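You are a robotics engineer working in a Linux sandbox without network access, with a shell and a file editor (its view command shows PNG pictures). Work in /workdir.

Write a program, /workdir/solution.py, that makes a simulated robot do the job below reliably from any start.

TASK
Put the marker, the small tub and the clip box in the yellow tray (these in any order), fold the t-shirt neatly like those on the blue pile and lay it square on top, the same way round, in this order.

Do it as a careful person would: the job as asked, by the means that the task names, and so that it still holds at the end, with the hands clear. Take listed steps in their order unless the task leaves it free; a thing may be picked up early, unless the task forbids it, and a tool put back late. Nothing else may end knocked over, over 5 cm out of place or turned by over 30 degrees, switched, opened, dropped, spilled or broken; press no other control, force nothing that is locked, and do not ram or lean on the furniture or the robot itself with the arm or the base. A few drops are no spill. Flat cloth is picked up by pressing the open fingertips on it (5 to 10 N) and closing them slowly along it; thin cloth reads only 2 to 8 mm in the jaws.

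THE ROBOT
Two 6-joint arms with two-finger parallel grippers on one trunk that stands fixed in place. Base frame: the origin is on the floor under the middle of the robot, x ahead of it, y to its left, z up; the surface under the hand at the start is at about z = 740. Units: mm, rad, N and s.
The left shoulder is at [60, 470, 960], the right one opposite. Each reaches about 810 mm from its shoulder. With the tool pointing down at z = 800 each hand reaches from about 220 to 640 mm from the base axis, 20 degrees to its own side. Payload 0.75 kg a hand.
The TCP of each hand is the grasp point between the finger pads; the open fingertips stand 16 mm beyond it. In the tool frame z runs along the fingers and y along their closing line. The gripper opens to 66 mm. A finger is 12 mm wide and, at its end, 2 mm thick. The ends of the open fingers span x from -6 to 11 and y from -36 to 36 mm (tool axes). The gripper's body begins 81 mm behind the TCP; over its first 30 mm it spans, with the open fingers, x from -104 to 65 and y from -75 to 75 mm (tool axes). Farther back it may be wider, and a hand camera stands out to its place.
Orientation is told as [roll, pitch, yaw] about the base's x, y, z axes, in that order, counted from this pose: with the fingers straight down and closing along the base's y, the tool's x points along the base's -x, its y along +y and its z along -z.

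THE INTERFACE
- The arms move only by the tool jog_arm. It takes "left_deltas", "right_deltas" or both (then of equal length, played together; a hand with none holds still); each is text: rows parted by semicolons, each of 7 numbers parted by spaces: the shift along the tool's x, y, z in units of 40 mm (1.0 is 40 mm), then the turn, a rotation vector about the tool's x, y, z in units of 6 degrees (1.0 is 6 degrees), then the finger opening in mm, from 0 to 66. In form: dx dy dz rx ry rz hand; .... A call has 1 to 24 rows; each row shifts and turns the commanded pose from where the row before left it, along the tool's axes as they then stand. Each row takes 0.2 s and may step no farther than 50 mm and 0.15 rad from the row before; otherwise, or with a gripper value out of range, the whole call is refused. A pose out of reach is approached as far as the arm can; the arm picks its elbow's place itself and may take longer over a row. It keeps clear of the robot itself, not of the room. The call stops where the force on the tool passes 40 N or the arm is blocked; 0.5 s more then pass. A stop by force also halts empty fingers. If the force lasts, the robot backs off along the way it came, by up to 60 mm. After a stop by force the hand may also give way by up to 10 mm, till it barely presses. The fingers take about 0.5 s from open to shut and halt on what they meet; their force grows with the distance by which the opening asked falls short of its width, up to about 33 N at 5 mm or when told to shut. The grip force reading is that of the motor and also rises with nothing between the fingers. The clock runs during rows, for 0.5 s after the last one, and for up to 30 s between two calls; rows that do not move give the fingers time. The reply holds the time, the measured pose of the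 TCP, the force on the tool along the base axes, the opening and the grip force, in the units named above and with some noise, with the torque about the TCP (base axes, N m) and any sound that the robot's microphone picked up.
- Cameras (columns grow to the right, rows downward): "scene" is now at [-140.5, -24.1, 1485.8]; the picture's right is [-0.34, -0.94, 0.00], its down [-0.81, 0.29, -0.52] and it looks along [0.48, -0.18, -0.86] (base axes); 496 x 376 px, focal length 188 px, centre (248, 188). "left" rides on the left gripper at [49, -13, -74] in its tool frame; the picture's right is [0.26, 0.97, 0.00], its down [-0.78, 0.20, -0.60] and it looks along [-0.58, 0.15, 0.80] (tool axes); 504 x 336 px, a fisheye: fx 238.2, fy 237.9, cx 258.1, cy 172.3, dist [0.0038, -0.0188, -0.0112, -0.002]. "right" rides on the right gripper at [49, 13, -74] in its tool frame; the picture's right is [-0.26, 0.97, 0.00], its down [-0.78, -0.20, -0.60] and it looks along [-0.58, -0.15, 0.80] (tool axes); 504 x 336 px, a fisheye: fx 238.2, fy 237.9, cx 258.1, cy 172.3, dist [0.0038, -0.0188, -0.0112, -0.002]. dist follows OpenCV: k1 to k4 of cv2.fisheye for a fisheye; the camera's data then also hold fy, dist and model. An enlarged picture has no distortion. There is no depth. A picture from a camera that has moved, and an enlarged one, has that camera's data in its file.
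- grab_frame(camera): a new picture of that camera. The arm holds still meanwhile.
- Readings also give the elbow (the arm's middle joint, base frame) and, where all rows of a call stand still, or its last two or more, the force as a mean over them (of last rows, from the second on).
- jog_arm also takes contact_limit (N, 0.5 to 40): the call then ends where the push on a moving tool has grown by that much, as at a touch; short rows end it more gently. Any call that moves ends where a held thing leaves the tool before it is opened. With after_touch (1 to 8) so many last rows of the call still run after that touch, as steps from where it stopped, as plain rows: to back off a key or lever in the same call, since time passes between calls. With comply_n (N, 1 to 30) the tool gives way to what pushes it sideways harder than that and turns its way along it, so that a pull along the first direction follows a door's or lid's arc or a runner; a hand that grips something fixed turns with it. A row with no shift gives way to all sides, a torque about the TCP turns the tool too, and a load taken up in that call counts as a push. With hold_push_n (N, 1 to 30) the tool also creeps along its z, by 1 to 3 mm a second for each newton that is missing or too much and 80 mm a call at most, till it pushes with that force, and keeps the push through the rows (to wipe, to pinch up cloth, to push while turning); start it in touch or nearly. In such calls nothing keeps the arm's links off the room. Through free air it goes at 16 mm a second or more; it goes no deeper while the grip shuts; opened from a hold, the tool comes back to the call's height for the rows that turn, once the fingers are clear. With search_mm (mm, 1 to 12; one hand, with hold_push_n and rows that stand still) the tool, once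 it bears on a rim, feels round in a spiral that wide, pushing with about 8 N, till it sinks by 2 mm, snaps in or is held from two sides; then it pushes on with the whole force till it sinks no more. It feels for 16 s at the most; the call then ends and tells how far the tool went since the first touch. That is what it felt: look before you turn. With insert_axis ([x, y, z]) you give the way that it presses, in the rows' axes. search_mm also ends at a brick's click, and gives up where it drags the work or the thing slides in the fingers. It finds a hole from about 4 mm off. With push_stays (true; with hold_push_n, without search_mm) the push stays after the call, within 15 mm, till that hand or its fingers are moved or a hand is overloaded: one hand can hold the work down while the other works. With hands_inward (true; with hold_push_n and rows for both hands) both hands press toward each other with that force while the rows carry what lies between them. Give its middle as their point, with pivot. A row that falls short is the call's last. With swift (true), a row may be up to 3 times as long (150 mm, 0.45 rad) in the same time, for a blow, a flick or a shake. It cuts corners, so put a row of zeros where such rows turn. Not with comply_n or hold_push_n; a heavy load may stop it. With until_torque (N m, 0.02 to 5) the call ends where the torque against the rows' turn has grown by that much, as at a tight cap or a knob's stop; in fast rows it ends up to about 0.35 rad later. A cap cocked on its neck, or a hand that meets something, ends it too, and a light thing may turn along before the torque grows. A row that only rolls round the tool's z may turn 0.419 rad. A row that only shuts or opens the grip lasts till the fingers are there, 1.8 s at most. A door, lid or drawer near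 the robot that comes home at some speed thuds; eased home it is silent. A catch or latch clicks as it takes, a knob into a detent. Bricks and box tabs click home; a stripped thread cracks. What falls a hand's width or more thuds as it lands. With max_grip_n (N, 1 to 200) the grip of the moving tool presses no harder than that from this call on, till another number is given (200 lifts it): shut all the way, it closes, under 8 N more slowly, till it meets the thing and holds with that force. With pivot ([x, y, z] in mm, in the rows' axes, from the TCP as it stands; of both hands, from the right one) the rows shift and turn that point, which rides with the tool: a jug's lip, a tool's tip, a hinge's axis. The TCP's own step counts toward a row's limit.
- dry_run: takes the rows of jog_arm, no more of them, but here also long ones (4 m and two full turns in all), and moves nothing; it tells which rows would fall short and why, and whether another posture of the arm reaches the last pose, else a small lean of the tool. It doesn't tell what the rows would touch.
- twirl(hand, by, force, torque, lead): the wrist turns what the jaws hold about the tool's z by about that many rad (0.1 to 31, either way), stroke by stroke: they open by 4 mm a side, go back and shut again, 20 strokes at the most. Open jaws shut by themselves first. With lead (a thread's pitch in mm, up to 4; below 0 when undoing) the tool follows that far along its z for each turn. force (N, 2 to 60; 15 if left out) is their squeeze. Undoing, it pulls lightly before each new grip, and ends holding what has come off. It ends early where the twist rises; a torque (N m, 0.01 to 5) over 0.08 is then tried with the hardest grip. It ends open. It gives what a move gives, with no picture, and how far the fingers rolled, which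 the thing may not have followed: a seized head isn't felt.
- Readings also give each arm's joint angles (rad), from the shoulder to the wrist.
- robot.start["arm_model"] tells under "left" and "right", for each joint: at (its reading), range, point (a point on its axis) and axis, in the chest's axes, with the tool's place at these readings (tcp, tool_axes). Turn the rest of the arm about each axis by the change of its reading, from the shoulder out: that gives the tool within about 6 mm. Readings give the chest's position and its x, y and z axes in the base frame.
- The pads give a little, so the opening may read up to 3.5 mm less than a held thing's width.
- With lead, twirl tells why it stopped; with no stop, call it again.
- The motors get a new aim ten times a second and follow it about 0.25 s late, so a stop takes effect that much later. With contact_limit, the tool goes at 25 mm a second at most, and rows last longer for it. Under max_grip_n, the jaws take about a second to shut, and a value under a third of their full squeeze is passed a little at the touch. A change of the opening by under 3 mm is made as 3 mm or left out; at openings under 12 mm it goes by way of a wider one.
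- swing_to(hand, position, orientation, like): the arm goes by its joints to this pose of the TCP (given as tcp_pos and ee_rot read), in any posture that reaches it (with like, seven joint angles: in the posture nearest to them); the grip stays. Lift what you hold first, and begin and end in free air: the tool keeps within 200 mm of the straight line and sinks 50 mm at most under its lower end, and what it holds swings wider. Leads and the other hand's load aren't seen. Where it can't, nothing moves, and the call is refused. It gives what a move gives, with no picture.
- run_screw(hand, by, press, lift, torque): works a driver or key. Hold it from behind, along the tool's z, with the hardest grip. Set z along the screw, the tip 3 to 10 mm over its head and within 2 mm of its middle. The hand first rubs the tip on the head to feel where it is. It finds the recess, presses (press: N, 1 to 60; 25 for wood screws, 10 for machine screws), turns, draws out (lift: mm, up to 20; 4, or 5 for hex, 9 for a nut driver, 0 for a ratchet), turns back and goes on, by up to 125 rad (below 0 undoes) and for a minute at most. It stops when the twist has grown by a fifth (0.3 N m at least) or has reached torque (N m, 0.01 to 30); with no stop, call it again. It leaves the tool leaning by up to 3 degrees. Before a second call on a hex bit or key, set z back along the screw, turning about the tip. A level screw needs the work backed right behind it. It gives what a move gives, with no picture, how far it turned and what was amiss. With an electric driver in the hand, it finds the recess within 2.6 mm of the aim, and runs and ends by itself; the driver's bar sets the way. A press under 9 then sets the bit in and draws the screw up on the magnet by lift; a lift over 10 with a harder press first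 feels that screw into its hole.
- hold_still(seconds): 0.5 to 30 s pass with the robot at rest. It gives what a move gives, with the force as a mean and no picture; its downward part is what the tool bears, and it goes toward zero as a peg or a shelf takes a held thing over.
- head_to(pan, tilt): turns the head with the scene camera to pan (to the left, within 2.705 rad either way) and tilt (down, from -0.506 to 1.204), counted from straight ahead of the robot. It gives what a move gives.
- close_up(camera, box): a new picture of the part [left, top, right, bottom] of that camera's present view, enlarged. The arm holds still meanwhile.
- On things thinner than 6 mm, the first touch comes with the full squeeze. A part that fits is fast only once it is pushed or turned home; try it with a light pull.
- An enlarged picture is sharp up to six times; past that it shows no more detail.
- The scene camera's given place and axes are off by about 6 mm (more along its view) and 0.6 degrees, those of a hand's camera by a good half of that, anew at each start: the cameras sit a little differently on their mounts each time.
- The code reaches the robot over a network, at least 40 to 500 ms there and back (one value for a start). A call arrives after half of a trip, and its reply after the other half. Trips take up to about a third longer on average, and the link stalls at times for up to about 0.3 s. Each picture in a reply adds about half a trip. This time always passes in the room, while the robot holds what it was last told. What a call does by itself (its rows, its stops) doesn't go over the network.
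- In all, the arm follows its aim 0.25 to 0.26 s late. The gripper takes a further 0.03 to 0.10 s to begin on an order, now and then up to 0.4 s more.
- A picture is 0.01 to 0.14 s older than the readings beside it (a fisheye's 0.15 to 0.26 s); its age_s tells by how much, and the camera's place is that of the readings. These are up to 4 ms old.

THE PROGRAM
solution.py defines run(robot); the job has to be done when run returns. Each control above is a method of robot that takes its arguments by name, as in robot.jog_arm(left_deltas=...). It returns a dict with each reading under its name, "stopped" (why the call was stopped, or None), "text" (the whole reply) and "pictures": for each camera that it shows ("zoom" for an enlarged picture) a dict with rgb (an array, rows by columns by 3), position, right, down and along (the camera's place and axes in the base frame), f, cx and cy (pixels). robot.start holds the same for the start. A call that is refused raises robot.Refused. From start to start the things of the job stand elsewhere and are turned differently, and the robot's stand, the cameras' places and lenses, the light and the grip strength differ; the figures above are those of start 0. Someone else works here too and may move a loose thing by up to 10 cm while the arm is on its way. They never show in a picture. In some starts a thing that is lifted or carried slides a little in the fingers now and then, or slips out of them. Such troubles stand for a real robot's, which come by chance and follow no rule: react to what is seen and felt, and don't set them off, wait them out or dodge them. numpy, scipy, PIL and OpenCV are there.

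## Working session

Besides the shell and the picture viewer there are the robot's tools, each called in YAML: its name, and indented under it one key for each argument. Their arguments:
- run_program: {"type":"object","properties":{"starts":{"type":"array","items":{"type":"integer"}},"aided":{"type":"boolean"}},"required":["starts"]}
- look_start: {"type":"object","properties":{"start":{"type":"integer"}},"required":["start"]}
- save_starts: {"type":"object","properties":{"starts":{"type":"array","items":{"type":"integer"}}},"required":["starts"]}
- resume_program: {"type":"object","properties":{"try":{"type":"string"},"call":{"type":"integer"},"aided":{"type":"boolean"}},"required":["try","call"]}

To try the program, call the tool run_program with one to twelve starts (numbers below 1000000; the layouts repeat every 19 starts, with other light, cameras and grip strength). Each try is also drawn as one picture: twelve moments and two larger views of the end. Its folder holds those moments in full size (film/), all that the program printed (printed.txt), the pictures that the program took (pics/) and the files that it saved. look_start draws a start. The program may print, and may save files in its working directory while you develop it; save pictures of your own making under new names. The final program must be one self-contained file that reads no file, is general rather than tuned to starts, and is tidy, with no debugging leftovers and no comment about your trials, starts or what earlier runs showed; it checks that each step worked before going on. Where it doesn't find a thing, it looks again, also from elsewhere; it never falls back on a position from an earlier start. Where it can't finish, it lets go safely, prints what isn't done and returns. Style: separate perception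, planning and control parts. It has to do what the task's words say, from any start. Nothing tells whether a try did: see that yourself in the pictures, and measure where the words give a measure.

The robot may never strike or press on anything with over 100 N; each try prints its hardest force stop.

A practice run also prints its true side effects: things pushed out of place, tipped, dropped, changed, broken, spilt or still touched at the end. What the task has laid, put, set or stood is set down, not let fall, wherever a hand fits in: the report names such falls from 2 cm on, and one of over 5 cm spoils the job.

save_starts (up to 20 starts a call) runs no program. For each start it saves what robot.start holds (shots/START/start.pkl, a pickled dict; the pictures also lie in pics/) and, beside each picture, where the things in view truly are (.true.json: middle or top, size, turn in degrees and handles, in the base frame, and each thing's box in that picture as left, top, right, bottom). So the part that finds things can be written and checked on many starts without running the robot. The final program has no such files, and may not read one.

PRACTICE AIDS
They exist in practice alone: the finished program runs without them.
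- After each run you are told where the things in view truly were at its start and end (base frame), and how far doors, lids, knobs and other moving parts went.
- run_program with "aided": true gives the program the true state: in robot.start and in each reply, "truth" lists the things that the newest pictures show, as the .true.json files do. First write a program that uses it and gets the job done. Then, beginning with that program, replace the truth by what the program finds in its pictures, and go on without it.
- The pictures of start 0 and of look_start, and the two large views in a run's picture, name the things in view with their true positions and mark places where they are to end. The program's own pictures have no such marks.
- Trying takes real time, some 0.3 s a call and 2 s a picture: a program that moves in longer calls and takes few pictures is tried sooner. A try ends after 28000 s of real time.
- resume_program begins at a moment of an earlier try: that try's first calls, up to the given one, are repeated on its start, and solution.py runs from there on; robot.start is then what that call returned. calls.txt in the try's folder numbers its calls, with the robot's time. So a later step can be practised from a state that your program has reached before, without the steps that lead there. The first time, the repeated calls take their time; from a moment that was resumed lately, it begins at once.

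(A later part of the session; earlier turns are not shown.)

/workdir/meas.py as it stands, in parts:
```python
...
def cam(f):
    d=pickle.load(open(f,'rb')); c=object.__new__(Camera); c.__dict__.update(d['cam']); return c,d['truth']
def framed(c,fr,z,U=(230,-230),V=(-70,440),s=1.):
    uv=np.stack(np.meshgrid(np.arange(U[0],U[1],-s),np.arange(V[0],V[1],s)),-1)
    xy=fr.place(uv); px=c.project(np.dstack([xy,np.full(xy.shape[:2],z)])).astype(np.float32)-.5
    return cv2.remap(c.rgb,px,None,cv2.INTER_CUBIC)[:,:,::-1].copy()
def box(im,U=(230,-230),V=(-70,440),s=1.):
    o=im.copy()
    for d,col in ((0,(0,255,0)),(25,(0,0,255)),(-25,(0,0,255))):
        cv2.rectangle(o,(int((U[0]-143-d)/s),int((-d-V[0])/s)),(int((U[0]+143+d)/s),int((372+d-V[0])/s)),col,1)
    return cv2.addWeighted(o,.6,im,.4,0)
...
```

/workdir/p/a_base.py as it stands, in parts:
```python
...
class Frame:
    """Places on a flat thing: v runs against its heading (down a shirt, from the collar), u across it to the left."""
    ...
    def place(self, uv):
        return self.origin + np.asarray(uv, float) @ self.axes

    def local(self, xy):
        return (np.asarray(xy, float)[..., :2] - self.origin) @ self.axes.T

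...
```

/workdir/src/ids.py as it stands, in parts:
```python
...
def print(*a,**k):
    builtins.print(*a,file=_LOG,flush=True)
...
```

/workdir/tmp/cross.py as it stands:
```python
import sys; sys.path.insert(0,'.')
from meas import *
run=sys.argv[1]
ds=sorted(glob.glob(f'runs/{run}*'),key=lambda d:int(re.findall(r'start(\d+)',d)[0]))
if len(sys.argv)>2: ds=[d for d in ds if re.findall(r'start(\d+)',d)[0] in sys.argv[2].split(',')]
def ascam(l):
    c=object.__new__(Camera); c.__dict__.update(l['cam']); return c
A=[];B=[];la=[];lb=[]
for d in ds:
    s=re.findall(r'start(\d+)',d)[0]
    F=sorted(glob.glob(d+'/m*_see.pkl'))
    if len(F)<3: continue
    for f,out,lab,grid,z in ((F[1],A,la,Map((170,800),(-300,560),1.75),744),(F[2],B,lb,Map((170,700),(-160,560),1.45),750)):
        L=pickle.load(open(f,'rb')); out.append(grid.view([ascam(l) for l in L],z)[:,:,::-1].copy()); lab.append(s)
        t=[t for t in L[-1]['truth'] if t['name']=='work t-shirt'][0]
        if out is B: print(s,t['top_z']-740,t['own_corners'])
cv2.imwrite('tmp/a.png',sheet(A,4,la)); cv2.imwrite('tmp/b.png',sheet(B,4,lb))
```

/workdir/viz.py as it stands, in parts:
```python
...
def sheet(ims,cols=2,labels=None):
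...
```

run_program:
  starts: [0,2,3,4,6,7,9,10,11,12,13,16]
  aided: true

```text
start 0: the program ran to its end; ended at 374 s after 246 calls; force stops 0; side effects: none; picture: runs/021_start0/film.png
truly, at the start (base frame, mm): marker middle [644.0, 165.0, 750.0], turned -50.0 degrees; yellow tray top [347.0, 167.0, 744.0], turned -89.0 degrees; small tub middle [491.0, 227.0, 763.0], turned -79.0 degrees; clip box middle [515.0, 84.0, 754.0], turned -105.0 degrees; work t-shirt middle [543.0, -171.0, 757.0], its own corners (two of the hem, then the upper outer ends) [[769.0, -450.0, 742.0], [291.0, -436.0, 742.0], [457.0, 14.0, 743.0], [637.0, -1.0, 741.0]], the middle of its top edge [566.0, -48.0, 776.0], 49% lying open; yellow tray middle [347.0, 167.0, 755.0], turned -89.0 degrees
truly, at the end (base frame, mm): marker middle [389.0, 177.0, 754.0], turned -91.0 degrees; yellow tray top [348.0, 170.0, 744.0], turned -89.0 degrees; small tub middle [315.0, 226.0, 767.0], turned -102.0 degrees; clip box middle [328.0, 133.0, 758.0], turned -90.0 degrees; work t-shirt middle [444.0, -748.0, 794.0], its own corners (two of the hem, then the upper outer ends) [[417.0, -803.0, 798.0], [473.0, -705.0, 791.0], [548.0, -692.0, 780.0], [513.0, -800.0, 797.0]], the middle of its top edge [664.0, -742.0, 781.0], 30% lying open; folded blue t-shirt middle [496.0, -741.0, 769.0], turned -95.0 degrees; folded blue t-shirt middle [514.0, -750.0, 749.0], turned -96.0 degrees; yellow tray middle [348.0, 170.0, 755.0], turned -89.0 degrees

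start 2: the program ran to its end; ended at 325 s after 255 calls; force stops 0; side effects: none; picture: runs/021_start2/film.png
truly, at the start (base frame, mm): marker middle [660.0, 170.0, 750.0], turned -77.0 degrees; yellow tray top [356.0, 161.0, 744.0], turned -94.0 degrees; small tub middle [513.0, 242.0, 763.0], turned -73.0 degrees; clip box middle [518.0, 136.0, 754.0], turned -93.0 degrees; work t-shirt middle [543.0, -171.0, 757.0], its own corners (two of the hem, then the upper outer ends) [[769.0, -450.0, 742.0], [291.0, -436.0, 742.0], [457.0, 14.0, 743.0], [637.0, -1.0, 741.0]], the middle of its top edge [566.0, -48.0, 776.0], 49% lying open; yellow tray middle [356.0, 161.0, 755.0], turned -94.0 degrees
truly, at the end (base frame, mm): marker middle [795.0, 500.0, 754.0], turned -3.0 degrees; small tub middle [742.0, 435.0, 767.0], turned 5.0 degrees; clip box middle [838.0, 435.0, 758.0], turned 2.0 degrees; work t-shirt middle [464.0, 202.0, 752.0], its own corners (two of the hem, then the upper outer ends) [[382.0, 50.0, 742.0], [314.0, 272.0, 742.0], [334.0, 463.0, 753.0], [380.0, 10.0, 758.0]], the middle of its top edge [328.0, 151.0, 742.0], 40% lying open; folded blue t-shirt middle [531.0, -733.0, 769.0], turned -91.0 degrees; folded blue t-shirt middle [548.0, -738.0, 749.0], turned -92.0 degrees
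Not done: the t-shirt is not folded neatly on the pile (the t-shirt is not in both hands).
Not done: the filled tray is not where it stood (the t-shirt lies in its way).

start 3: the program ran to its end; ended at 362 s after 267 calls; force stops 0; side effects: none; picture: runs/021_start3/film.png
truly, at the start (base frame, mm): marker middle [569.0, 117.0, 750.0], turned -92.0 degrees; yellow tray top [346.0, 233.0, 744.0], turned -90.0 degrees; small tub middle [494.0, 239.0, 763.0], turned -80.0 degrees; clip box middle [497.0, 126.0, 754.0], turned -131.0 degrees; work t-shirt middle [543.0, -171.0, 757.0], its own corners (two of the hem, then the upper outer ends) [[769.0, -450.0, 742.0], [291.0, -436.0, 742.0], [457.0, 14.0, 743.0], [637.0, -1.0, 741.0]], the middle of its top edge [566.0, -48.0, 776.0], 49% lying open; yellow tray middle [346.0, 233.0, 755.0], turned -90.0 degrees
truly, at the end (base frame, mm): marker middle [391.0, 237.0, 754.0], turned -91.0 degrees; yellow tray top [350.0, 236.0, 744.0], turned -89.0 degrees; small tub middle [321.0, 286.0, 767.0], turned -84.0 degrees; clip box middle [328.0, 191.0, 758.0], turned -87.0 degrees; work t-shirt middle [549.0, -730.0, 794.0], its own corners (two of the hem, then the upper outer ends) [[632.0, -694.0, 797.0], [556.0, -711.0, 790.0], [626.0, -641.0, 780.0], [627.0, -761.0, 795.0]], the middle of its top edge [755.0, -695.0, 781.0], 30% lying open; yellow tray middle [350.0, 236.0, 755.0], turned -89.0 degrees; folded blue t-shirt middle [585.0, -721.0, 769.0], turned -78.0 degrees; folded blue t-shirt middle [597.0, -709.0, 749.0], turned -81.0 degrees

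start 4: the program ran to its end; ended at 409 s after 258 calls; force stops 0; side effects: none; picture: runs/021_start4/film.png
truly, at the start (base frame, mm): marker middle [609.0, 145.0, 750.0], turned -73.0 degrees; yellow tray top [362.0, 210.0, 744.0], turned -90.0 degrees; small tub middle [504.0, 238.0, 763.0], turned -73.0 degrees; clip box middle [497.0, 127.0, 754.0], turned -101.0 degrees; work t-shirt middle [543.0, -171.0, 757.0], its own corners (two of the hem, then the upper outer ends) [[769.0, -449.0, 742.0], [292.0, -436.0, 742.0], [457.0, 14.0, 743.0], [637.0, 0.0, 741.0]], the middle of its top edge [566.0, -48.0, 776.0], 49% lying open; yellow tray middle [362.0, 210.0, 755.0], turned -90.0 degrees
truly, at the end (base frame, mm): marker middle [402.0, 213.0, 754.0], turned -93.0 degrees; yellow tray top [362.0, 211.0, 744.0], turned -91.0 degrees; small tub middle [336.0, 270.0, 767.0], turned -86.0 degrees; clip box middle [339.0, 169.0, 758.0], turned -90.0 degrees; work t-shirt middle [553.0, -716.0, 793.0], its own corners (two of the hem, then the upper outer ends) [[682.0, -632.0, 781.0], [668.0, -677.0, 783.0], [596.0, -623.0, 780.0], [618.0, -754.0, 792.0]], the middle of its top edge [734.0, -694.0, 781.0], 26% lying open; yellow tray middle [362.0, 211.0, 755.0], turned -91.0 degrees; folded blue t-shirt middle [564.0, -727.0, 769.0], turned -80.0 degrees; folded blue t-shirt middle [578.0, -717.0, 749.0], turned -82.0 degrees

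start 6: the program ran to its end; ended at 298 s after 249 calls; force stops 0; side effects: none; picture: runs/021_start6/film.png
truly, at the start (base frame, mm): marker middle [624.0, 192.0, 750.0], turned -71.0 degrees; yellow tray top [365.0, 190.0, 744.0], turned -90.0 degrees; small tub middle [505.0, 253.0, 763.0], turned -78.0 degrees; clip box middle [510.0, 139.0, 754.0], turned -102.0 degrees; work t-shirt middle [543.0, -171.0, 757.0], its own corners (two of the hem, then the upper outer ends) [[769.0, -450.0, 742.0], [291.0, -436.0, 742.0], [457.0, 14.0, 743.0], [637.0, -1.0, 741.0]], the middle of its top edge [566.0, -48.0, 776.0], 49% lying open; yellow tray middle [365.0, 190.0, 755.0], turned -90.0 degrees
truly, at the end (base frame, mm): marker middle [405.0, 191.0, 754.0], turned -92.0 degrees; yellow tray top [364.0, 190.0, 744.0], turned -90.0 degrees; small tub middle [331.0, 220.0, 767.0], turned -91.0 degrees; clip box middle [342.0, 149.0, 758.0], turned -90.0 degrees; work t-shirt middle [538.0, -354.0, 749.0], its own corners (two of the hem, then the upper outer ends) [[465.0, -419.0, 742.0], [392.0, -175.0, 742.0], [447.0, -74.0, 755.0], [451.0, -622.0, 747.0]], the middle of its top edge [367.0, -364.0, 742.0], 47% lying open; yellow tray middle [364.0, 190.0, 755.0], turned -90.0 degrees; folded blue t-shirt middle [611.0, -748.0, 769.0], turned -75.0 degrees; folded blue t-shirt middle [626.0, -746.0, 749.0], turned -77.0 degrees
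Not done: the t-shirt is not folded neatly on the pile (the t-shirt is not in both hands).

start 7: the program ran to its end; ended at 392 s after 289 calls; force stops 0; side effects: none; picture: runs/021_start7/film.png
truly, at the start (base frame, mm): marker middle [575.0, 169.0, 750.0], turned -88.0 degrees; yellow tray top [344.0, 221.0, 744.0], turned -91.0 degrees; small tub middle [502.0, 232.0, 763.0], turned -48.0 degrees; clip box middle [497.0, 105.0, 754.0], turned -74.0 degrees; work t-shirt middle [543.0, -171.0, 757.0], its own corners (two of the hem, then the upper outer ends) [[769.0, -450.0, 742.0], [291.0, -436.0, 742.0], [457.0, 14.0, 743.0], [637.0, -1.0, 741.0]], the middle of its top edge [566.0, -48.0, 776.0], 49% lying open; yellow tray middle [344.0, 221.0, 755.0], turned -91.0 degrees
truly, at the end (base frame, mm): marker middle [374.0, 220.0, 754.0], turned -92.0 degrees; yellow tray top [339.0, 220.0, 744.0], turned -91.0 degrees; small tub middle [311.0, 267.0, 767.0], turned -54.0 degrees; clip box middle [315.0, 175.0, 758.0], turned -90.0 degrees; work t-shirt middle [433.0, -743.0, 790.0], its own corners (two of the hem, then the upper outer ends) [[245.0, -748.0, 728.0], [373.0, -734.0, 781.0], [573.0, -674.0, 780.0], [519.0, -813.0, 799.0]], the middle of its top edge [534.0, -810.0, 824.0], 28% lying open; folded blue t-shirt middle [494.0, -752.0, 769.0], turned -97.0 degrees; folded blue t-shirt middle [509.0, -760.0, 749.0], turned -99.0 degrees
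Not done: the pile is not where it stood (the pile is not back in its place).

start 9: the program ran to its end; ended at 375 s after 254 calls; force stops 1, the hardest at 40 N; side effects: none; picture: runs/021_start9/film.png
truly, at the start (base frame, mm): marker middle [611.0, 139.0, 750.0], turned -60.0 degrees; yellow tray top [363.0, 180.0, 744.0], turned -95.0 degrees; small tub middle [508.0, 205.0, 763.0], turned -96.0 degrees; clip box middle [517.0, 125.0, 754.0], turned -87.0 degrees; work t-shirt middle [543.0, -171.0, 757.0], its own corners (two of the hem, then the upper outer ends) [[769.0, -450.0, 742.0], [291.0, -436.0, 742.0], [457.0, 14.0, 743.0], [637.0, -1.0, 741.0]], the middle of its top edge [566.0, -48.0, 776.0], 49% lying open; yellow tray middle [363.0, 180.0, 755.0], turned -95.0 degrees
truly, at the end (base frame, mm): marker middle [405.0, 183.0, 754.0], turned -94.0 degrees; yellow tray top [364.0, 183.0, 744.0], turned -95.0 degrees; small tub middle [335.0, 242.0, 767.0], turned -104.0 degrees; clip box middle [337.0, 149.0, 758.0], turned -95.0 degrees; work t-shirt middle [480.0, -704.0, 794.0], its own corners (two of the hem, then the upper outer ends) [[599.0, -720.0, 784.0], [571.0, -709.0, 785.0], [554.0, -660.0, 780.0], [530.0, -732.0, 801.0]], the middle of its top edge [668.0, -730.0, 781.0], 28% lying open; folded blue t-shirt middle [502.0, -700.0, 769.0], turned -106.0 degrees; folded blue t-shirt middle [516.0, -696.0, 749.0], turned -109.0 degrees; yellow tray middle [364.0, 183.0, 755.0], turned -95.0 degrees

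start 10: the program ran to its end; ended at 427 s after 258 calls; force stops 1, the hardest at 40 N; side effects: none; picture: runs/021_start10/film.png
truly, at the start (base frame, mm): marker middle [663.0, 112.0, 750.0], turned -53.0 degrees; yellow tray top [344.0, 156.0, 744.0], turned -88.0 degrees; small tub middle [493.0, 211.0, 763.0], turned -82.0 degrees; clip box middle [498.0, 64.0, 754.0], turned -114.0 degrees; work t-shirt middle [543.0, -171.0, 757.0], its own corners (two of the hem, then the upper outer ends) [[769.0, -449.0, 742.0], [292.0, -436.0, 742.0], [457.0, 14.0, 743.0], [637.0, 0.0, 741.0]], the middle of its top edge [566.0, -48.0, 776.0], 49% lying open; yellow tray middle [344.0, 156.0, 755.0], turned -88.0 degrees
truly, at the end (base frame, mm): marker middle [391.0, 160.0, 754.0], turned -91.0 degrees; yellow tray top [353.0, 153.0, 744.0], turned -89.0 degrees; small tub middle [318.0, 208.0, 767.0], turned -98.0 degrees; clip box middle [329.0, 112.0, 758.0], turned -90.0 degrees; work t-shirt middle [602.0, -703.0, 792.0], its own corners (two of the hem, then the upper outer ends) [[706.0, -714.0, 786.0], [729.0, -754.0, 785.0], [720.0, -706.0, 780.0], [690.0, -670.0, 780.0]], the middle of its top edge [769.0, -742.0, 778.0], 28% lying open; folded blue t-shirt middle [579.0, -704.0, 769.0], turned -110.0 degrees; folded blue t-shirt middle [594.0, -693.0, 749.0], turned -111.0 degrees; yellow tray middle [353.0, 153.0, 755.0], turned -89.0 degrees

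start 11: the program ran to its end; ended at 431 s after 247 calls; force stops 0; side effects: none; picture: runs/021_start11/film.png
truly, at the start (base frame, mm): marker middle [647.0, 130.0, 750.0], turned -104.0 degrees; yellow tray top [355.0, 179.0, 744.0], turned -95.0 degrees; small tub middle [510.0, 251.0, 763.0], turned -66.0 degrees; clip box middle [512.0, 145.0, 754.0], turned -102.0 degrees; work t-shirt middle [543.0, -171.0, 757.0], its own corners (two of the hem, then the upper outer ends) [[769.0, -449.0, 742.0], [292.0, -436.0, 742.0], [457.0, 14.0, 743.0], [637.0, 0.0, 741.0]], the middle of its top edge [566.0, -48.0, 776.0], 49% lying open; yellow tray middle [355.0, 179.0, 755.0], turned -95.0 degrees
truly, at the end (base frame, mm): marker middle [389.0, 176.0, 754.0], turned -100.0 degrees; yellow tray top [357.0, 177.0, 744.0], turned -95.0 degrees; small tub middle [335.0, 231.0, 767.0], turned -81.0 degrees; clip box middle [319.0, 138.0, 758.0], turned -95.0 degrees; work t-shirt middle [609.0, -698.0, 792.0], its own corners (two of the hem, then the upper outer ends) [[719.0, -669.0, 784.0], [756.0, -701.0, 790.0], [695.0, -628.0, 780.0], [654.0, -735.0, 792.0]], the middle of its top edge [791.0, -704.0, 781.0], 27% lying open; yellow tray middle [357.0, 177.0, 755.0], turned -95.0 degrees; folded blue t-shirt middle [614.0, -712.0, 769.0], turned -90.0 degrees; folded blue t-shirt middle [632.0, -713.0, 749.0], turned -92.0 degrees

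start 12: the program ran to its end; ended at 489 s after 276 calls; force stops 1, the hardest at 40 N; side effects: none; picture: runs/021_start12/film.png
truly, at the start (base frame, mm): marker middle [583.0, 180.0, 750.0], turned -80.0 degrees; yellow tray top [341.0, 148.0, 744.0], turned -90.0 degrees; small tub middle [494.0, 215.0, 763.0], turned -68.0 degrees; clip box middle [510.0, 115.0, 754.0], turned -120.0 degrees; work t-shirt middle [543.0, -171.0, 757.0], its own corners (two of the hem, then the upper outer ends) [[769.0, -450.0, 742.0], [291.0, -436.0, 742.0], [457.0, 14.0, 743.0], [637.0, -1.0, 741.0]], the middle of its top edge [566.0, -48.0, 776.0], 49% lying open; yellow tray middle [341.0, 148.0, 755.0], turned -90.0 degrees
truly, at the end (base frame, mm): marker middle [366.0, 150.0, 754.0], turned -90.0 degrees; yellow tray top [328.0, 148.0, 744.0], turned -90.0 degrees; small tub middle [300.0, 206.0, 767.0], turned -83.0 degrees; clip box middle [303.0, 109.0, 758.0], turned -90.0 degrees; work t-shirt middle [570.0, -741.0, 793.0], its own corners (two of the hem, then the upper outer ends) [[677.0, -715.0, 781.0], [716.0, -765.0, 781.0], [616.0, -672.0, 780.0], [629.0, -772.0, 789.0]], the middle of its top edge [751.0, -736.0, 781.0], 28% lying open; folded blue t-shirt middle [576.0, -735.0, 769.0], turned -84.0 degrees; yellow tray middle [328.0, 148.0, 755.0], turned -90.0 degrees; folded blue t-shirt middle [591.0, -727.0, 749.0], turned -86.0 degrees
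Not done: the pile is not where it stood (the pile is not back in its place).

start 13: the program ran to its end; ended at 369 s after 291 calls; force stops 0; side effects: none; picture: runs/021_start13/film.png
truly, at the start (base frame, mm): marker middle [650.0, 169.0, 750.0], turned -111.0 degrees; yellow tray top [356.0, 181.0, 744.0], turned -93.0 degrees; small tub middle [513.0, 242.0, 763.0], turned -96.0 degrees; clip box middle [493.0, 75.0, 754.0], turned -129.0 degrees; work t-shirt middle [543.0, -171.0, 757.0], its own corners (two of the hem, then the upper outer ends) [[769.0, -450.0, 742.0], [291.0, -436.0, 742.0], [457.0, 14.0, 743.0], [637.0, -1.0, 741.0]], the middle of its top edge [566.0, -48.0, 776.0], 49% lying open; yellow tray middle [356.0, 181.0, 755.0], turned -93.0 degrees
truly, at the end (base frame, mm): marker middle [387.0, 178.0, 754.0], turned -92.0 degrees; yellow tray top [348.0, 182.0, 744.0], turned -93.0 degrees; small tub middle [322.0, 233.0, 767.0], turned -109.0 degrees; clip box middle [323.0, 138.0, 758.0], turned -93.0 degrees; work t-shirt middle [403.0, -407.0, 748.0], its own corners (two of the hem, then the upper outer ends) [[275.0, -582.0, 742.0], [234.0, -191.0, 730.0], [283.0, -111.0, 752.0], [335.0, -612.0, 749.0]], the middle of its top edge [240.0, -458.0, 735.0], 44% lying open; yellow tray middle [348.0, 182.0, 755.0], turned -93.0 degrees; folded blue t-shirt middle [507.0, -752.0, 769.0], turned -77.0 degrees; folded blue t-shirt middle [523.0, -748.0, 749.0], turned -78.0 degrees
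Not done: the t-shirt is not folded neatly on the pile (the t-shirt is not in both hands).

start 16: the program ran to its end; ended at 447 s after 294 calls; force stops 0; side effects: none; picture: runs/021_start16/film.png
truly, at the start (base frame, mm): marker middle [680.0, 152.0, 750.0], turned -58.0 degrees; yellow tray top [363.0, 206.0, 744.0], turned -96.0 degrees; small tub middle [499.0, 218.0, 763.0], turned -67.0 degrees; clip box middle [495.0, 97.0, 754.0], turned -104.0 degrees; work t-shirt middle [543.0, -171.0, 757.0], its own corners (two of the hem, then the upper outer ends) [[769.0, -450.0, 742.0], [291.0, -436.0, 742.0], [457.0, 14.0, 743.0], [637.0, -1.0, 741.0]], the middle of its top edge [566.0, -48.0, 776.0], 49% lying open; yellow tray middle [363.0, 206.0, 755.0], turned -96.0 degrees
truly, at the end (base frame, mm): marker middle [409.0, 216.0, 754.0], turned -100.0 degrees; yellow tray top [370.0, 208.0, 744.0], turned -98.0 degrees; small tub middle [346.0, 275.0, 767.0], turned -88.0 degrees; clip box middle [338.0, 177.0, 758.0], turned -98.0 degrees; work t-shirt middle [571.0, -729.0, 790.0], its own corners (two of the hem, then the upper outer ends) [[675.0, -689.0, 781.0], [718.0, -763.0, 784.0], [638.0, -678.0, 780.0], [638.0, -745.0, 784.0]], the middle of its top edge [739.0, -650.0, 781.0], 31% lying open; yellow tray middle [370.0, 208.0, 755.0], turned -98.0 degrees; folded blue t-shirt middle [583.0, -733.0, 769.0], turned -75.0 degrees; folded blue t-shirt middle [597.0, -730.0, 749.0], turned -76.0 degrees
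```

```bash
cd /workdir; for s in 2 6 13; do echo == $s; grep -B7 -m1 '^!!' runs/021_start$s/log.txt | cut -c1-330; done; for s in 9 10 12; do echo == $s; grep -B2 'stopped in' runs/021_start$s/log.txt | cut -c1-330; done
```

```text
== 2
  #209 t=262.1 r=1298 n=4 {} L[577.  81. 824.] e[ -3.   3. -18.] a[ 1.  1. -0.] F[ 8. -7. -1.] w0.0 
  #211 t=264.5 r=1327 n=2 {} L[576.  82. 828.] e[ -4.   4. -13.] a[2. 2. 0.] F[-6.  5. -1.] w61.9 
  #213 t=265.6 r=1344 n=2 {} L[578.  80. 792.] e[0. 0. 0.] a[0. 0. 0.] F[ 2. -2.  2.] w61.9  left hand out of reach, approached as far as the arm can: row 2 (row 2: the arm would meet the other arm; short by 22.0 mm and 0.0 rad)
  #215 t=266.8 r=1358 n=3 {} L[578.  79. 791.] e[0. 0. 0.] a[0. 0. 0.] F[ 2. -2.  2.] w61.9  left hand out of reach, approached as far as the arm can: row 1 (row 1: the arm would meet the other arm; short by 14.0 mm and 0.0 rad)
  #216 t=267.8 r=1369 n=3 {'hold_push_n': 12, 'insert_axis': [-0.390644838154402, -0.16143807248952904, 0.9062749898205216]} L[578.  80. 790.] e[-0.  0. -1.] a[0. 0. 0.] F[ 2. -0.  2.] w61.9  left hand out of reach, approached as far as the arm can: row 1 (row 1: the arm would meet the robot's body; short by 0.0 mm and 0.0 rad)
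  #217 t=269.3 r=1389 n=2 {'max_grip_n': 200, 'hold_push_n': 12, 'insert_axis': [-0.390644838154402, -0.16143807248952904, 0.9062749898205216]} L[578.  80. 789.] e[-1.  0. -1.] a[0. 0. 0.] F[-0.  0.  1.] w0.0  left hand out of reach, approached as far as the arm can: row 2 (row 2: the arm would meet the robot's body; short by 0.
  #218 t=270.9 r=1409 n=4 {} L[573.  85. 819.] e[ -4.   5. -25.] a[2. 2. 0.] F[-0.  2. -2.] w0.0 
!! Folding pinch Mishap('the t-shirt is not in both hands')
== 6
  #186 t=223.3 r=1260 n=4 {} L[574.  80. 817.] e[-3.  3. -9.] a[1. 1. 0.] F[ 2. -3. -3.] w0.0 
  #188 t=225.6 r=1290 n=2 {} L[574.  80. 822.] e[-3.  2. -4.] a[1. 1. 0.] F[-7.  8. -1.] w62.1 
  #190 t=226.7 r=1306 n=2 {} L[575.  78. 789.] e[0. 0. 0.] a[0. 0. 0.] F[ 2. -1.  2.] w62.1  left hand out of reach, approached as far as the arm can: row 2 (row 2: the arm would meet the other arm; short by 17.0 mm and 0.0 rad)
  #192 t=227.6 r=1319 n=3 {} L[575.  78. 788.] e[0. 0. 0.] a[0. 0. 0.] F[ 1. -1.  2.] w62.1  left hand out of reach, approached as far as the arm can: row 1 (row 1: the arm would meet the other arm; short by 13.0 mm and 0.0 rad)
  #193 t=228.5 r=1330 n=3 {'hold_push_n': 12, 'insert_axis': [-0.414726233070129, -0.0708136859454911, 0.9071866243977997]} L[575.  78. 787.] e[-0.  0. -1.] a[ 0.  0. -0.] F[ 3. -2.  2.] w62.1  left hand out of reach, approached as far as the arm can: row 1 (row 1: the arm would meet the robot's body; short by 0.0 mm and 0.0 rad
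  #194 t=229.9 r=1349 n=2 {'max_grip_n': 200, 'hold_push_n': 12, 'insert_axis': [-0.414726233070129, -0.0708136859454911, 0.9071866243977997]} L[573.  80. 781.] e[-2.  1. -6.] a[ 0.  0. -0.] F[-8.  7.  1.] w0.0  left hand out of reach, approached as far as the arm can: row 2 (row 2: the arm would meet the robot's body; short by 
  #195 t=231.3 r=1368 n=4 {} L[570.  84. 812.] e[ -3.   4. -25.] a[2. 2. 0.] F[-1.  0. -3.] w0.0 
!! Folding pinch Mishap('the t-shirt is not in both hands')
== 13
  #232 t=293.3 r=1461 n=2 {} L[606.  72. 763.] e[-1. -0. -0.] a[-0.  0. -0.] F[ 3. -4. -2.] w61.6 
  #233 t=294.2 r=1476 n=1 {} L[590.  81. 770.] e[2. 3. 2.] a[-0.  0.  0.] F[ 7. -6. -3.] w61.6 
  #235 t=295.1 r=1491 n=1 {} L[590.  82. 770.] e[0. 0. 0.] a[0. 0. 0.] F[ 6. -6. -4.] w61.6  left hand out of reach, approached as far as the arm can: row 1 (row 1: the arm would meet the other arm; short by 3.0 mm and 0.0 rad)
  #237 t=296.1 r=1506 n=2 {} L[589.  82. 770.] e[0. 0. 0.] a[0. 0. 0.] F[ 6. -6. -4.] w61.6  left hand out of reach, approached as far as the arm can: row 1 (row 1: the arm would meet the other arm; short by 10.0 mm and 0.0 rad)
  #238 t=297.2 r=1518 n=3 {'hold_push_n': 12, 'insert_axis': [-0.5860275122958439, -0.07373444906370398, 0.8069293549336376]} L[590.  82. 770.] e[0. 0. 0.] a[ 0. -0.  0.] F[ 5. -5. -3.] w61.6  left hand out of reach, approached as far as the arm can: row 1 (row 1: the arm would meet the robot's body; short by 0.0 mm and 0.0 rad)
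  #239 t=298.9 r=1543 n=2 {'max_grip_n': 200, 'hold_push_n': 12, 'insert_axis': [-0.5860275122958439, -0.07373444906370398, 0.8069293549336376]} L[590.  81. 771.] e[ 1. -1.  0.] a[-0. -0. -0.] F[-0.  2. -1.] w0.0 
  #240 t=300.3 r=1562 n=4 {} L[587.  83. 818.] e[-3.  3. -7.] a[ 1.  1. -0.] F[ 0.  1. -2.] w0.0 
!! Folding pinch Mishap('the t-shirt is not in both hands')
== 9
  #214 t=319.4 r=2397 n=1 {} L[353.  54. 783.] e[ 1. -1. -2.] a[-0. -1. -0.] F[-3.  4.  1.] w66.1 
  #215 t=320.5 r=2398 n=2 {} L[353.  53. 749.] e[ 1. -0. -1.] a[ 0. -0. -0.] F[-3.  4.  3.] w66.1 
  #216 t=324.0 r=2439 n=14 {} L[ 311. -115.  748.] e[0. 0. 0.] a[0. 0. 0.] F[  5. -11.   2.] w65.8 stopped in row 14 (left hand): the force on the tool passed its limit at 40 N (the readings are from after the stop); the commanded pose is now the measured one
== 10
  #228 t=379.0 r=2599 n=2 {} R[387. -88. 750.] e[-2.  2.  0.] a[-0.  0.  0.] F[-5. -5.  2.] w65.9 
  #229 t=380.1 r=2599 n=1 {} R[390. -89. 749.] e[ 1.  1. -1.] a[-0.  0. -0.] F[-1. -3.  2.] w65.9 
  #230 t=384.5 r=2652 n=20 {} R[ 484. -348.  746.] e[0. 0. 0.] a[0. 0. 0.] F[ 0. -3.  1.] w65.9 stopped in row 18 (right hand): the force on the tool passed its limit at 40 N (the readings are from after the stop); the commanded pose is now the measured one
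== 12
  #246 t=437.4 r=2694 n=2 {} R[371. -92. 751.] e[-3.  0.  1.] a[-1.  0.  0.] F[-1.  0.  1.] w65.5 
  #247 t=438.6 r=2695 n=1 {} R[375. -93. 749.] e[ 1. -1. -1.] a[0. 0. 0.] F[1. 1. 1.] w65.5 
  #248 t=442.9 r=2740 n=20 {} R[ 465. -358.  745.] e[0. 0. 0.] a[0. 0. 0.] F[-3. -6.  7.] w65.5 stopped in row 17 (right hand): the force on the tool passed its limit at 40 N (the readings are from after the stop); the commanded pose is now the measured one
```

```bash
cd /workdir; cat > tmp/lays.py <<'E'
import sys; sys.path.insert(0,'.')
from meas import *
# lays.py RUN starts
run=sys.argv[1]
ds=sorted(glob.glob(f'runs/{run}*'),key=lambda d:int(re.findall(r'start(\d+)',d)[0]))
if len(sys.argv)>2: ds=[d for d in ds if re.findall(r'start(\d+)',d)[0] in sys.argv[2].split(',')]
ims=[];lab=[]; N=int(sys.argv[3]) if len(sys.argv)>3 else 6
for d in ds:
    s=re.findall(r'start(\d+)',d)[0]
    F=sorted(glob.glob(d+'/m*_lay*.pkl'))+glob.glob(d+'/m*_final.pkl')[-1:]
    if not F: continue
    last=[x for x in sorted(glob.glob(d+'/m*_pile.pkl')) if x<F[0]][-1]
    p=max([t for t in cam(last)[1] if t['name'].startswith('folded')],key=lambda t:t['centre'][2])
    fr=Frame(p['centre'][:2],p['yaw']+90); fr=Frame(fr.place((0,-186)),fr.angle)
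    for f in F:
        c,T=cam(f); t=[t for t in T if t['name']=='work t-shirt'][0]; n=f.split('_')[-1][:-4]
        print(s,n,'top',t['top_z']-779,'corners',fr.local(t['corners']).round().astype(int).tolist(),'own',fr.local(t['own_corners']).round().astype(int).tolist())
        kw=dict(U=(215,-215),V=(-50,430),s=1.35)
        ims.append(box(np.clip(framed(c,fr,795,**kw)*1.3,0,255).astype(np.uint8),**kw)); lab.append(s+' '+n)
    while len(ims)%N: ims.append(ims[-1]*0); lab.append('')
cv2.imwrite('tmp/b.png',sheet(ims,N,lab))
E
python3 tmp/lays.py 021 0,3,4,7; python3 tmp/cross.py 021 >/dev/null; cp tmp/b.png tmp/c.png;  python3 tmp/lays.py 021 0,3,4,7 >/dev/null
```

```text
0 layN top 61.0 corners [[-141, 340], [-156, 42], [123, 46], [134, 374]] own [[26, 85], [-59, 51], [24, 141], [-50, 158]]
0 layD270 top 62.0 corners [[-119, 347], [-129, 29], [134, 47], [131, 373]] own [[39, 79], [-28, 48], [59, 137], [-39, 145]]
0 layD230 top 67.0 corners [[-94, 327], [-121, 18], [133, 48], [129, 372]] own [[35, 78], [-8, 41], [75, 140], [-40, 149]]
0 layD310 top 62.0 corners [[-130, 326], [-146, 29], [135, 47], [129, 374]] own [[32, 77], [-41, 59], [40, 133], [-42, 148]]
0 layH270 top 60.0 corners [[-91, 397], [-135, 23], [116, 41], [128, 377]] own [[-65, 259], [41, 211], [55, 136], [-55, 164]]
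0 final top 59.0 corners [[-93, 396], [-136, 23], [142, 34], [128, 378]] own [[-67, 259], [40, 211], [55, 137], [-56, 164]]
3 layD230 top 62.0 corners [[-102, 357], [-138, 29], [89, 41], [129, 394]] own [[28, 134], [-24, 88], [76, 121], [-48, 153]]
3 layD310 top 60.0 corners [[-98, 378], [-156, 37], [94, 35], [127, 393]] own [[26, 142], [-14, 179], [50, 120], [-45, 155]]
3 layH270 top 60.0 corners [[-97, 390], [-148, 29], [92, 35], [133, 382]] own [[26, 142], [4, 195], [63, 129], [-47, 159]]
3 layN top 70.0 corners [[-106, 391], [-94, 11], [95, 34], [133, 382]] own [[26, 134], [-5, 214], [69, 159], [-42, 159]]
3 layD270 top 67.0 corners [[-82, 396], [-95, 10], [91, 35], [135, 381]] own [[21, 133], [22, 211], [72, 126], [-43, 153]]
3 final top 65.0 corners [[-86, 393], [-93, 7], [114, 31], [130, 381]] own [[20, 135], [21, 211], [72, 127], [-44, 154]]
4 layD310 top 68.0 corners [[-136, 358], [-150, 43], [120, 49], [130, 375]] own [[80, 57], [-13, 87], [54, 147], [-30, 144]]
4 layH270 top 62.0 corners [[-131, 342], [-137, 28], [73, -1], [127, 377]] own [[77, 58], [6, 82], [74, 144], [-33, 146]]
4 layN top 72.0 corners [[-124, 316], [-136, 48], [124, 47], [120, 376]] own [[82, 56], [-1, 91], [72, 158], [-27, 144]]
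4 layD270 top 66.0 corners [[-96, 345], [-130, 24], [78, -2], [130, 365]] own [[82, 52], [21, 86], [86, 134], [-32, 137]]
4 layD230 top 62.0 corners [[-78, 345], [-115, 10], [82, -6], [128, 363]] own [[77, 51], [33, 74], [99, 135], [-33, 137]]
4 final top 51.0 corners [[-81, 346], [-115, 10], [157, 41], [131, 358]] own [[77, 51], [33, 74], [99, 135], [-33, 138]]
7 layN top 58.0 corners [[-124, 364], [-122, 31], [107, 31], [128, 380]] own [[58, 78], [-10, 87], [72, 120], [-42, 143]]
7 layD270 top 80.0 corners [[-118, 373], [-120, 53], [116, 31], [127, 377]] own [[55, 77], [13, 107], [84, 130], [-42, 141]]
7 layD230 top 70.0 corners [[-110, 370], [-112, 55], [111, 32], [127, 374]] own [[51, 77], [18, 97], [86, 122], [-41, 139]]
7 layD310 top 63.0 corners [[-127, 375], [-135, 61], [99, 32], [126, 374]] own [[39, 80], [-3, 121], [61, 125], [-47, 147]]
7 layH270 top 61.0 corners [[-133, 407], [-106, 71], [83, 33], [126, 376]] own [[-79, 363], [5, 308], [87, 117], [-56, 152]]
7 final top 60.0 corners [[-120, 418], [-106, 71], [87, 36], [127, 370]] own [[-78, 362], [5, 308], [87, 117], [-56, 152]]
```

View /workdir/tmp/b.png

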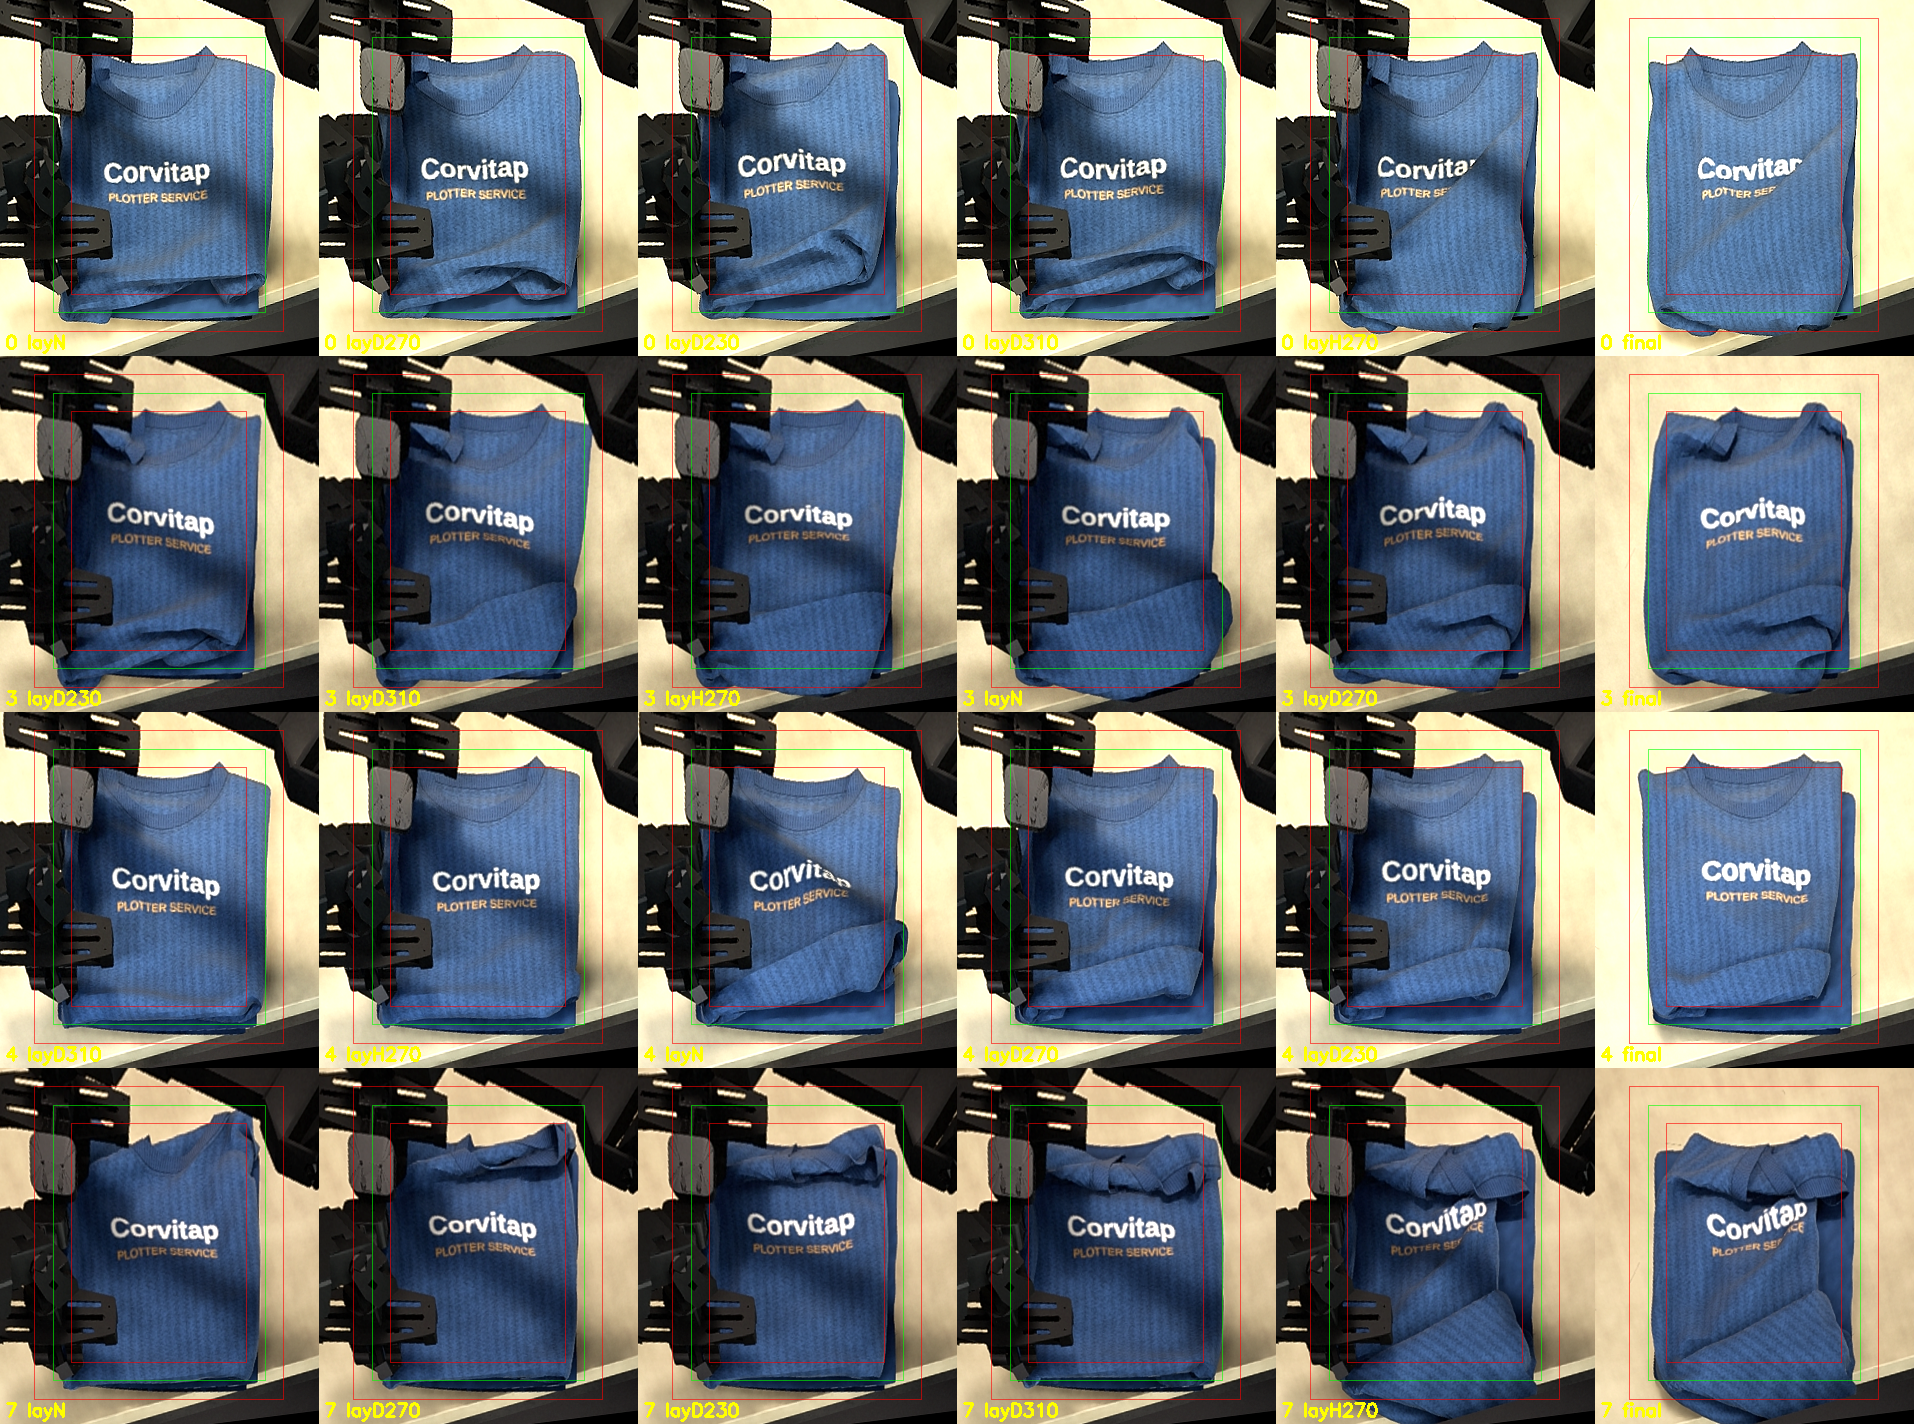

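```bash
cd /workdir; python3 tmp/lays.py 021 9,10,11,12,16 | cut -c1-110; grep -h '^=> see_folded' runs/021_start*/log.txt | awk 'NR%2==1' | tr '\n' ' '
```

```text
9 layD270 top 62.0 corners [[-114, 341], [-135, 40], [88, 4], [124, 368]] own [[38, 59], [-43, 33], [61, 144],
9 layD230 top 65.0 corners [[-77, 341], [-117, 21], [91, 2], [127, 366]] own [[38, 59], [-6, 32], [78, 131], [
9 layD310 top 60.0 corners [[-135, 347], [-144, 33], [85, 2], [129, 365]] own [[32, 60], [-35, 63], [41, 142],
9 layH270 top 64.0 corners [[-86, 349], [-126, 21], [86, 1], [130, 366]] own [[23, 63], [-12, 49], [65, 121], 
9 layN top 71.0 corners [[-159, 288], [-126, 32], [88, 1], [128, 369]] own [[16, 88], [15, 118], [58, 147], [-
9 final top 69.0 corners [[-158, 288], [-127, 32], [152, 44], [128, 366]] own [[14, 88], [14, 117], [58, 147],
10 layD230 top 97.0 corners [[-99, 340], [-117, -7], [142, 65], [125, 373]] own [[72, 74], [-12, 37], [-6, 44]
10 layD310 top 93.0 corners [[-132, 328], [-139, 17], [144, 64], [129, 369]] own [[75, 71], [-37, 52], [-8, 46
10 layH270 top 90.0 corners [[-113, 328], [-115, 19], [142, 62], [126, 368]] own [[63, 67], [-5, 39], [27, 54]
10 layN top 88.0 corners [[-133, 316], [-117, 25], [139, 61], [129, 366]] own [[61, 66], [-4, 61], [28, 61], [
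10 layD270 top 89.0 corners [[-92, 329], [-115, 16], [136, 58], [126, 363]] own [[43, 66], [11, 29], [51, 54],
10 final top 52.0 corners [[-96, 329], [-116, 16], [150, 43], [130, 357]] own [[39, 65], [9, 30], [51, 54], [7
11 layD310 top 66.0 corners [[-124, 367], [-152, 38], [107, 49], [133, 379]] own [[58, 87], [-33, 79], [39, 11
11 layH270 top 61.0 corners [[-118, 353], [-126, 10], [113, 49], [129, 382]] own [[58, 90], [-14, 63], [69, 11
11 layN top 59.0 corners [[-127, 353], [-132, 13], [116, 48], [124, 380]] own [[55, 88], [-15, 75], [60, 122],
11 layD270 top 60.0 corners [[-100, 353], [-124, 12], [121, 50], [120, 380]] own [[46, 80], [1, 57], [78, 105]
11 layD230 top 57.0 corners [[-95, 341], [-110, 8], [124, 51], [121, 379]] own [[44, 81], [11, 43], [85, 104],
11 final top 39.0 corners [[-95, 341], [-110, 8], [157, 49], [133, 361]] own [[44, 81], [10, 43], [85, 104], [
12 layH270 top 57.0 corners [[-134, 346], [-141, 29], [134, 49], [136, 342]] own [[27, 73], [-55, 31], [56, 14
12 layN top 51.0 corners [[-146, 354], [-144, 42], [134, 45], [131, 347]] own [[20, 76], [-58, 47], [58, 182],
12 layD270 top 54.0 corners [[-123, 345], [-135, 20], [140, 46], [126, 352]] own [[29, 81], [-52, 41], [72, 14
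12 layD230 top 54.0 corners [[-108, 333], [-130, 13], [142, 47], [125, 353]] own [[28, 77], [-35, 33], [81, 14
12 layD310 top 57.0 corners [[-127, 342], [-147, 27], [127, 34], [128, 354]] own [[10, 83], [-46, 51], [59, 13
12 final top 56.0 corners [[-128, 343], [-148, 28], [138, 34], [132, 350]] own [[9, 82], [-47, 51], [59, 139],
16 layD270 top 92.0 corners [[-130, 345], [-135, 22], [81, 25], [128, 381]] own [[30, 93], [-90, 30], [36, 103
16 layD230 top 91.0 corners [[-121, 336], [-132, 15], [83, 21], [128, 378]] own [[25, 91], [-90, 28], [47, 92]
16 layD310 top 87.0 corners [[-140, 319], [-154, 27], [109, 54], [131, 378]] own [[20, 95], [-118, 45], [7, 96
16 layH270 top 84.0 corners [[-129, 332], [-145, 19], [111, 55], [131, 370]] own [[20, 92], [-91, 43], [25, 89
16 layN top 85.0 corners [[-134, 333], [-129, 18], [112, 53], [117, 380]] own [[18, 85], [-64, 65], [39, 119],
16 final top 44.0 corners [[-135, 334], [-129, 18], [162, 40], [132, 369]] own [[18, 86], [-64, 65], [38, 118]
=> see_folded (F(234,241;179.0), 376.0) => see_folded (F(220,219;181.0), 385.0) => see_folded (F(226,230;179.1), 381.0) => see_folded (F(230,218;178.4), 380.0) => see_folded (F(243,193;183.5), 370.0) => see_folded (F(231,255;177.7), 378.0) => see_folded (F(236,204;182.0), 372.0) => see_folded (F(208,226;180.6), 399.0) => see_folded (F(229,211;183.4), 380.0) => see_folded (F(238,210;180.6), 370.0) => see_folded (F(213,208;183.8), 395.0) => see_folded (F(239,220;181.8), 372.0) 
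```

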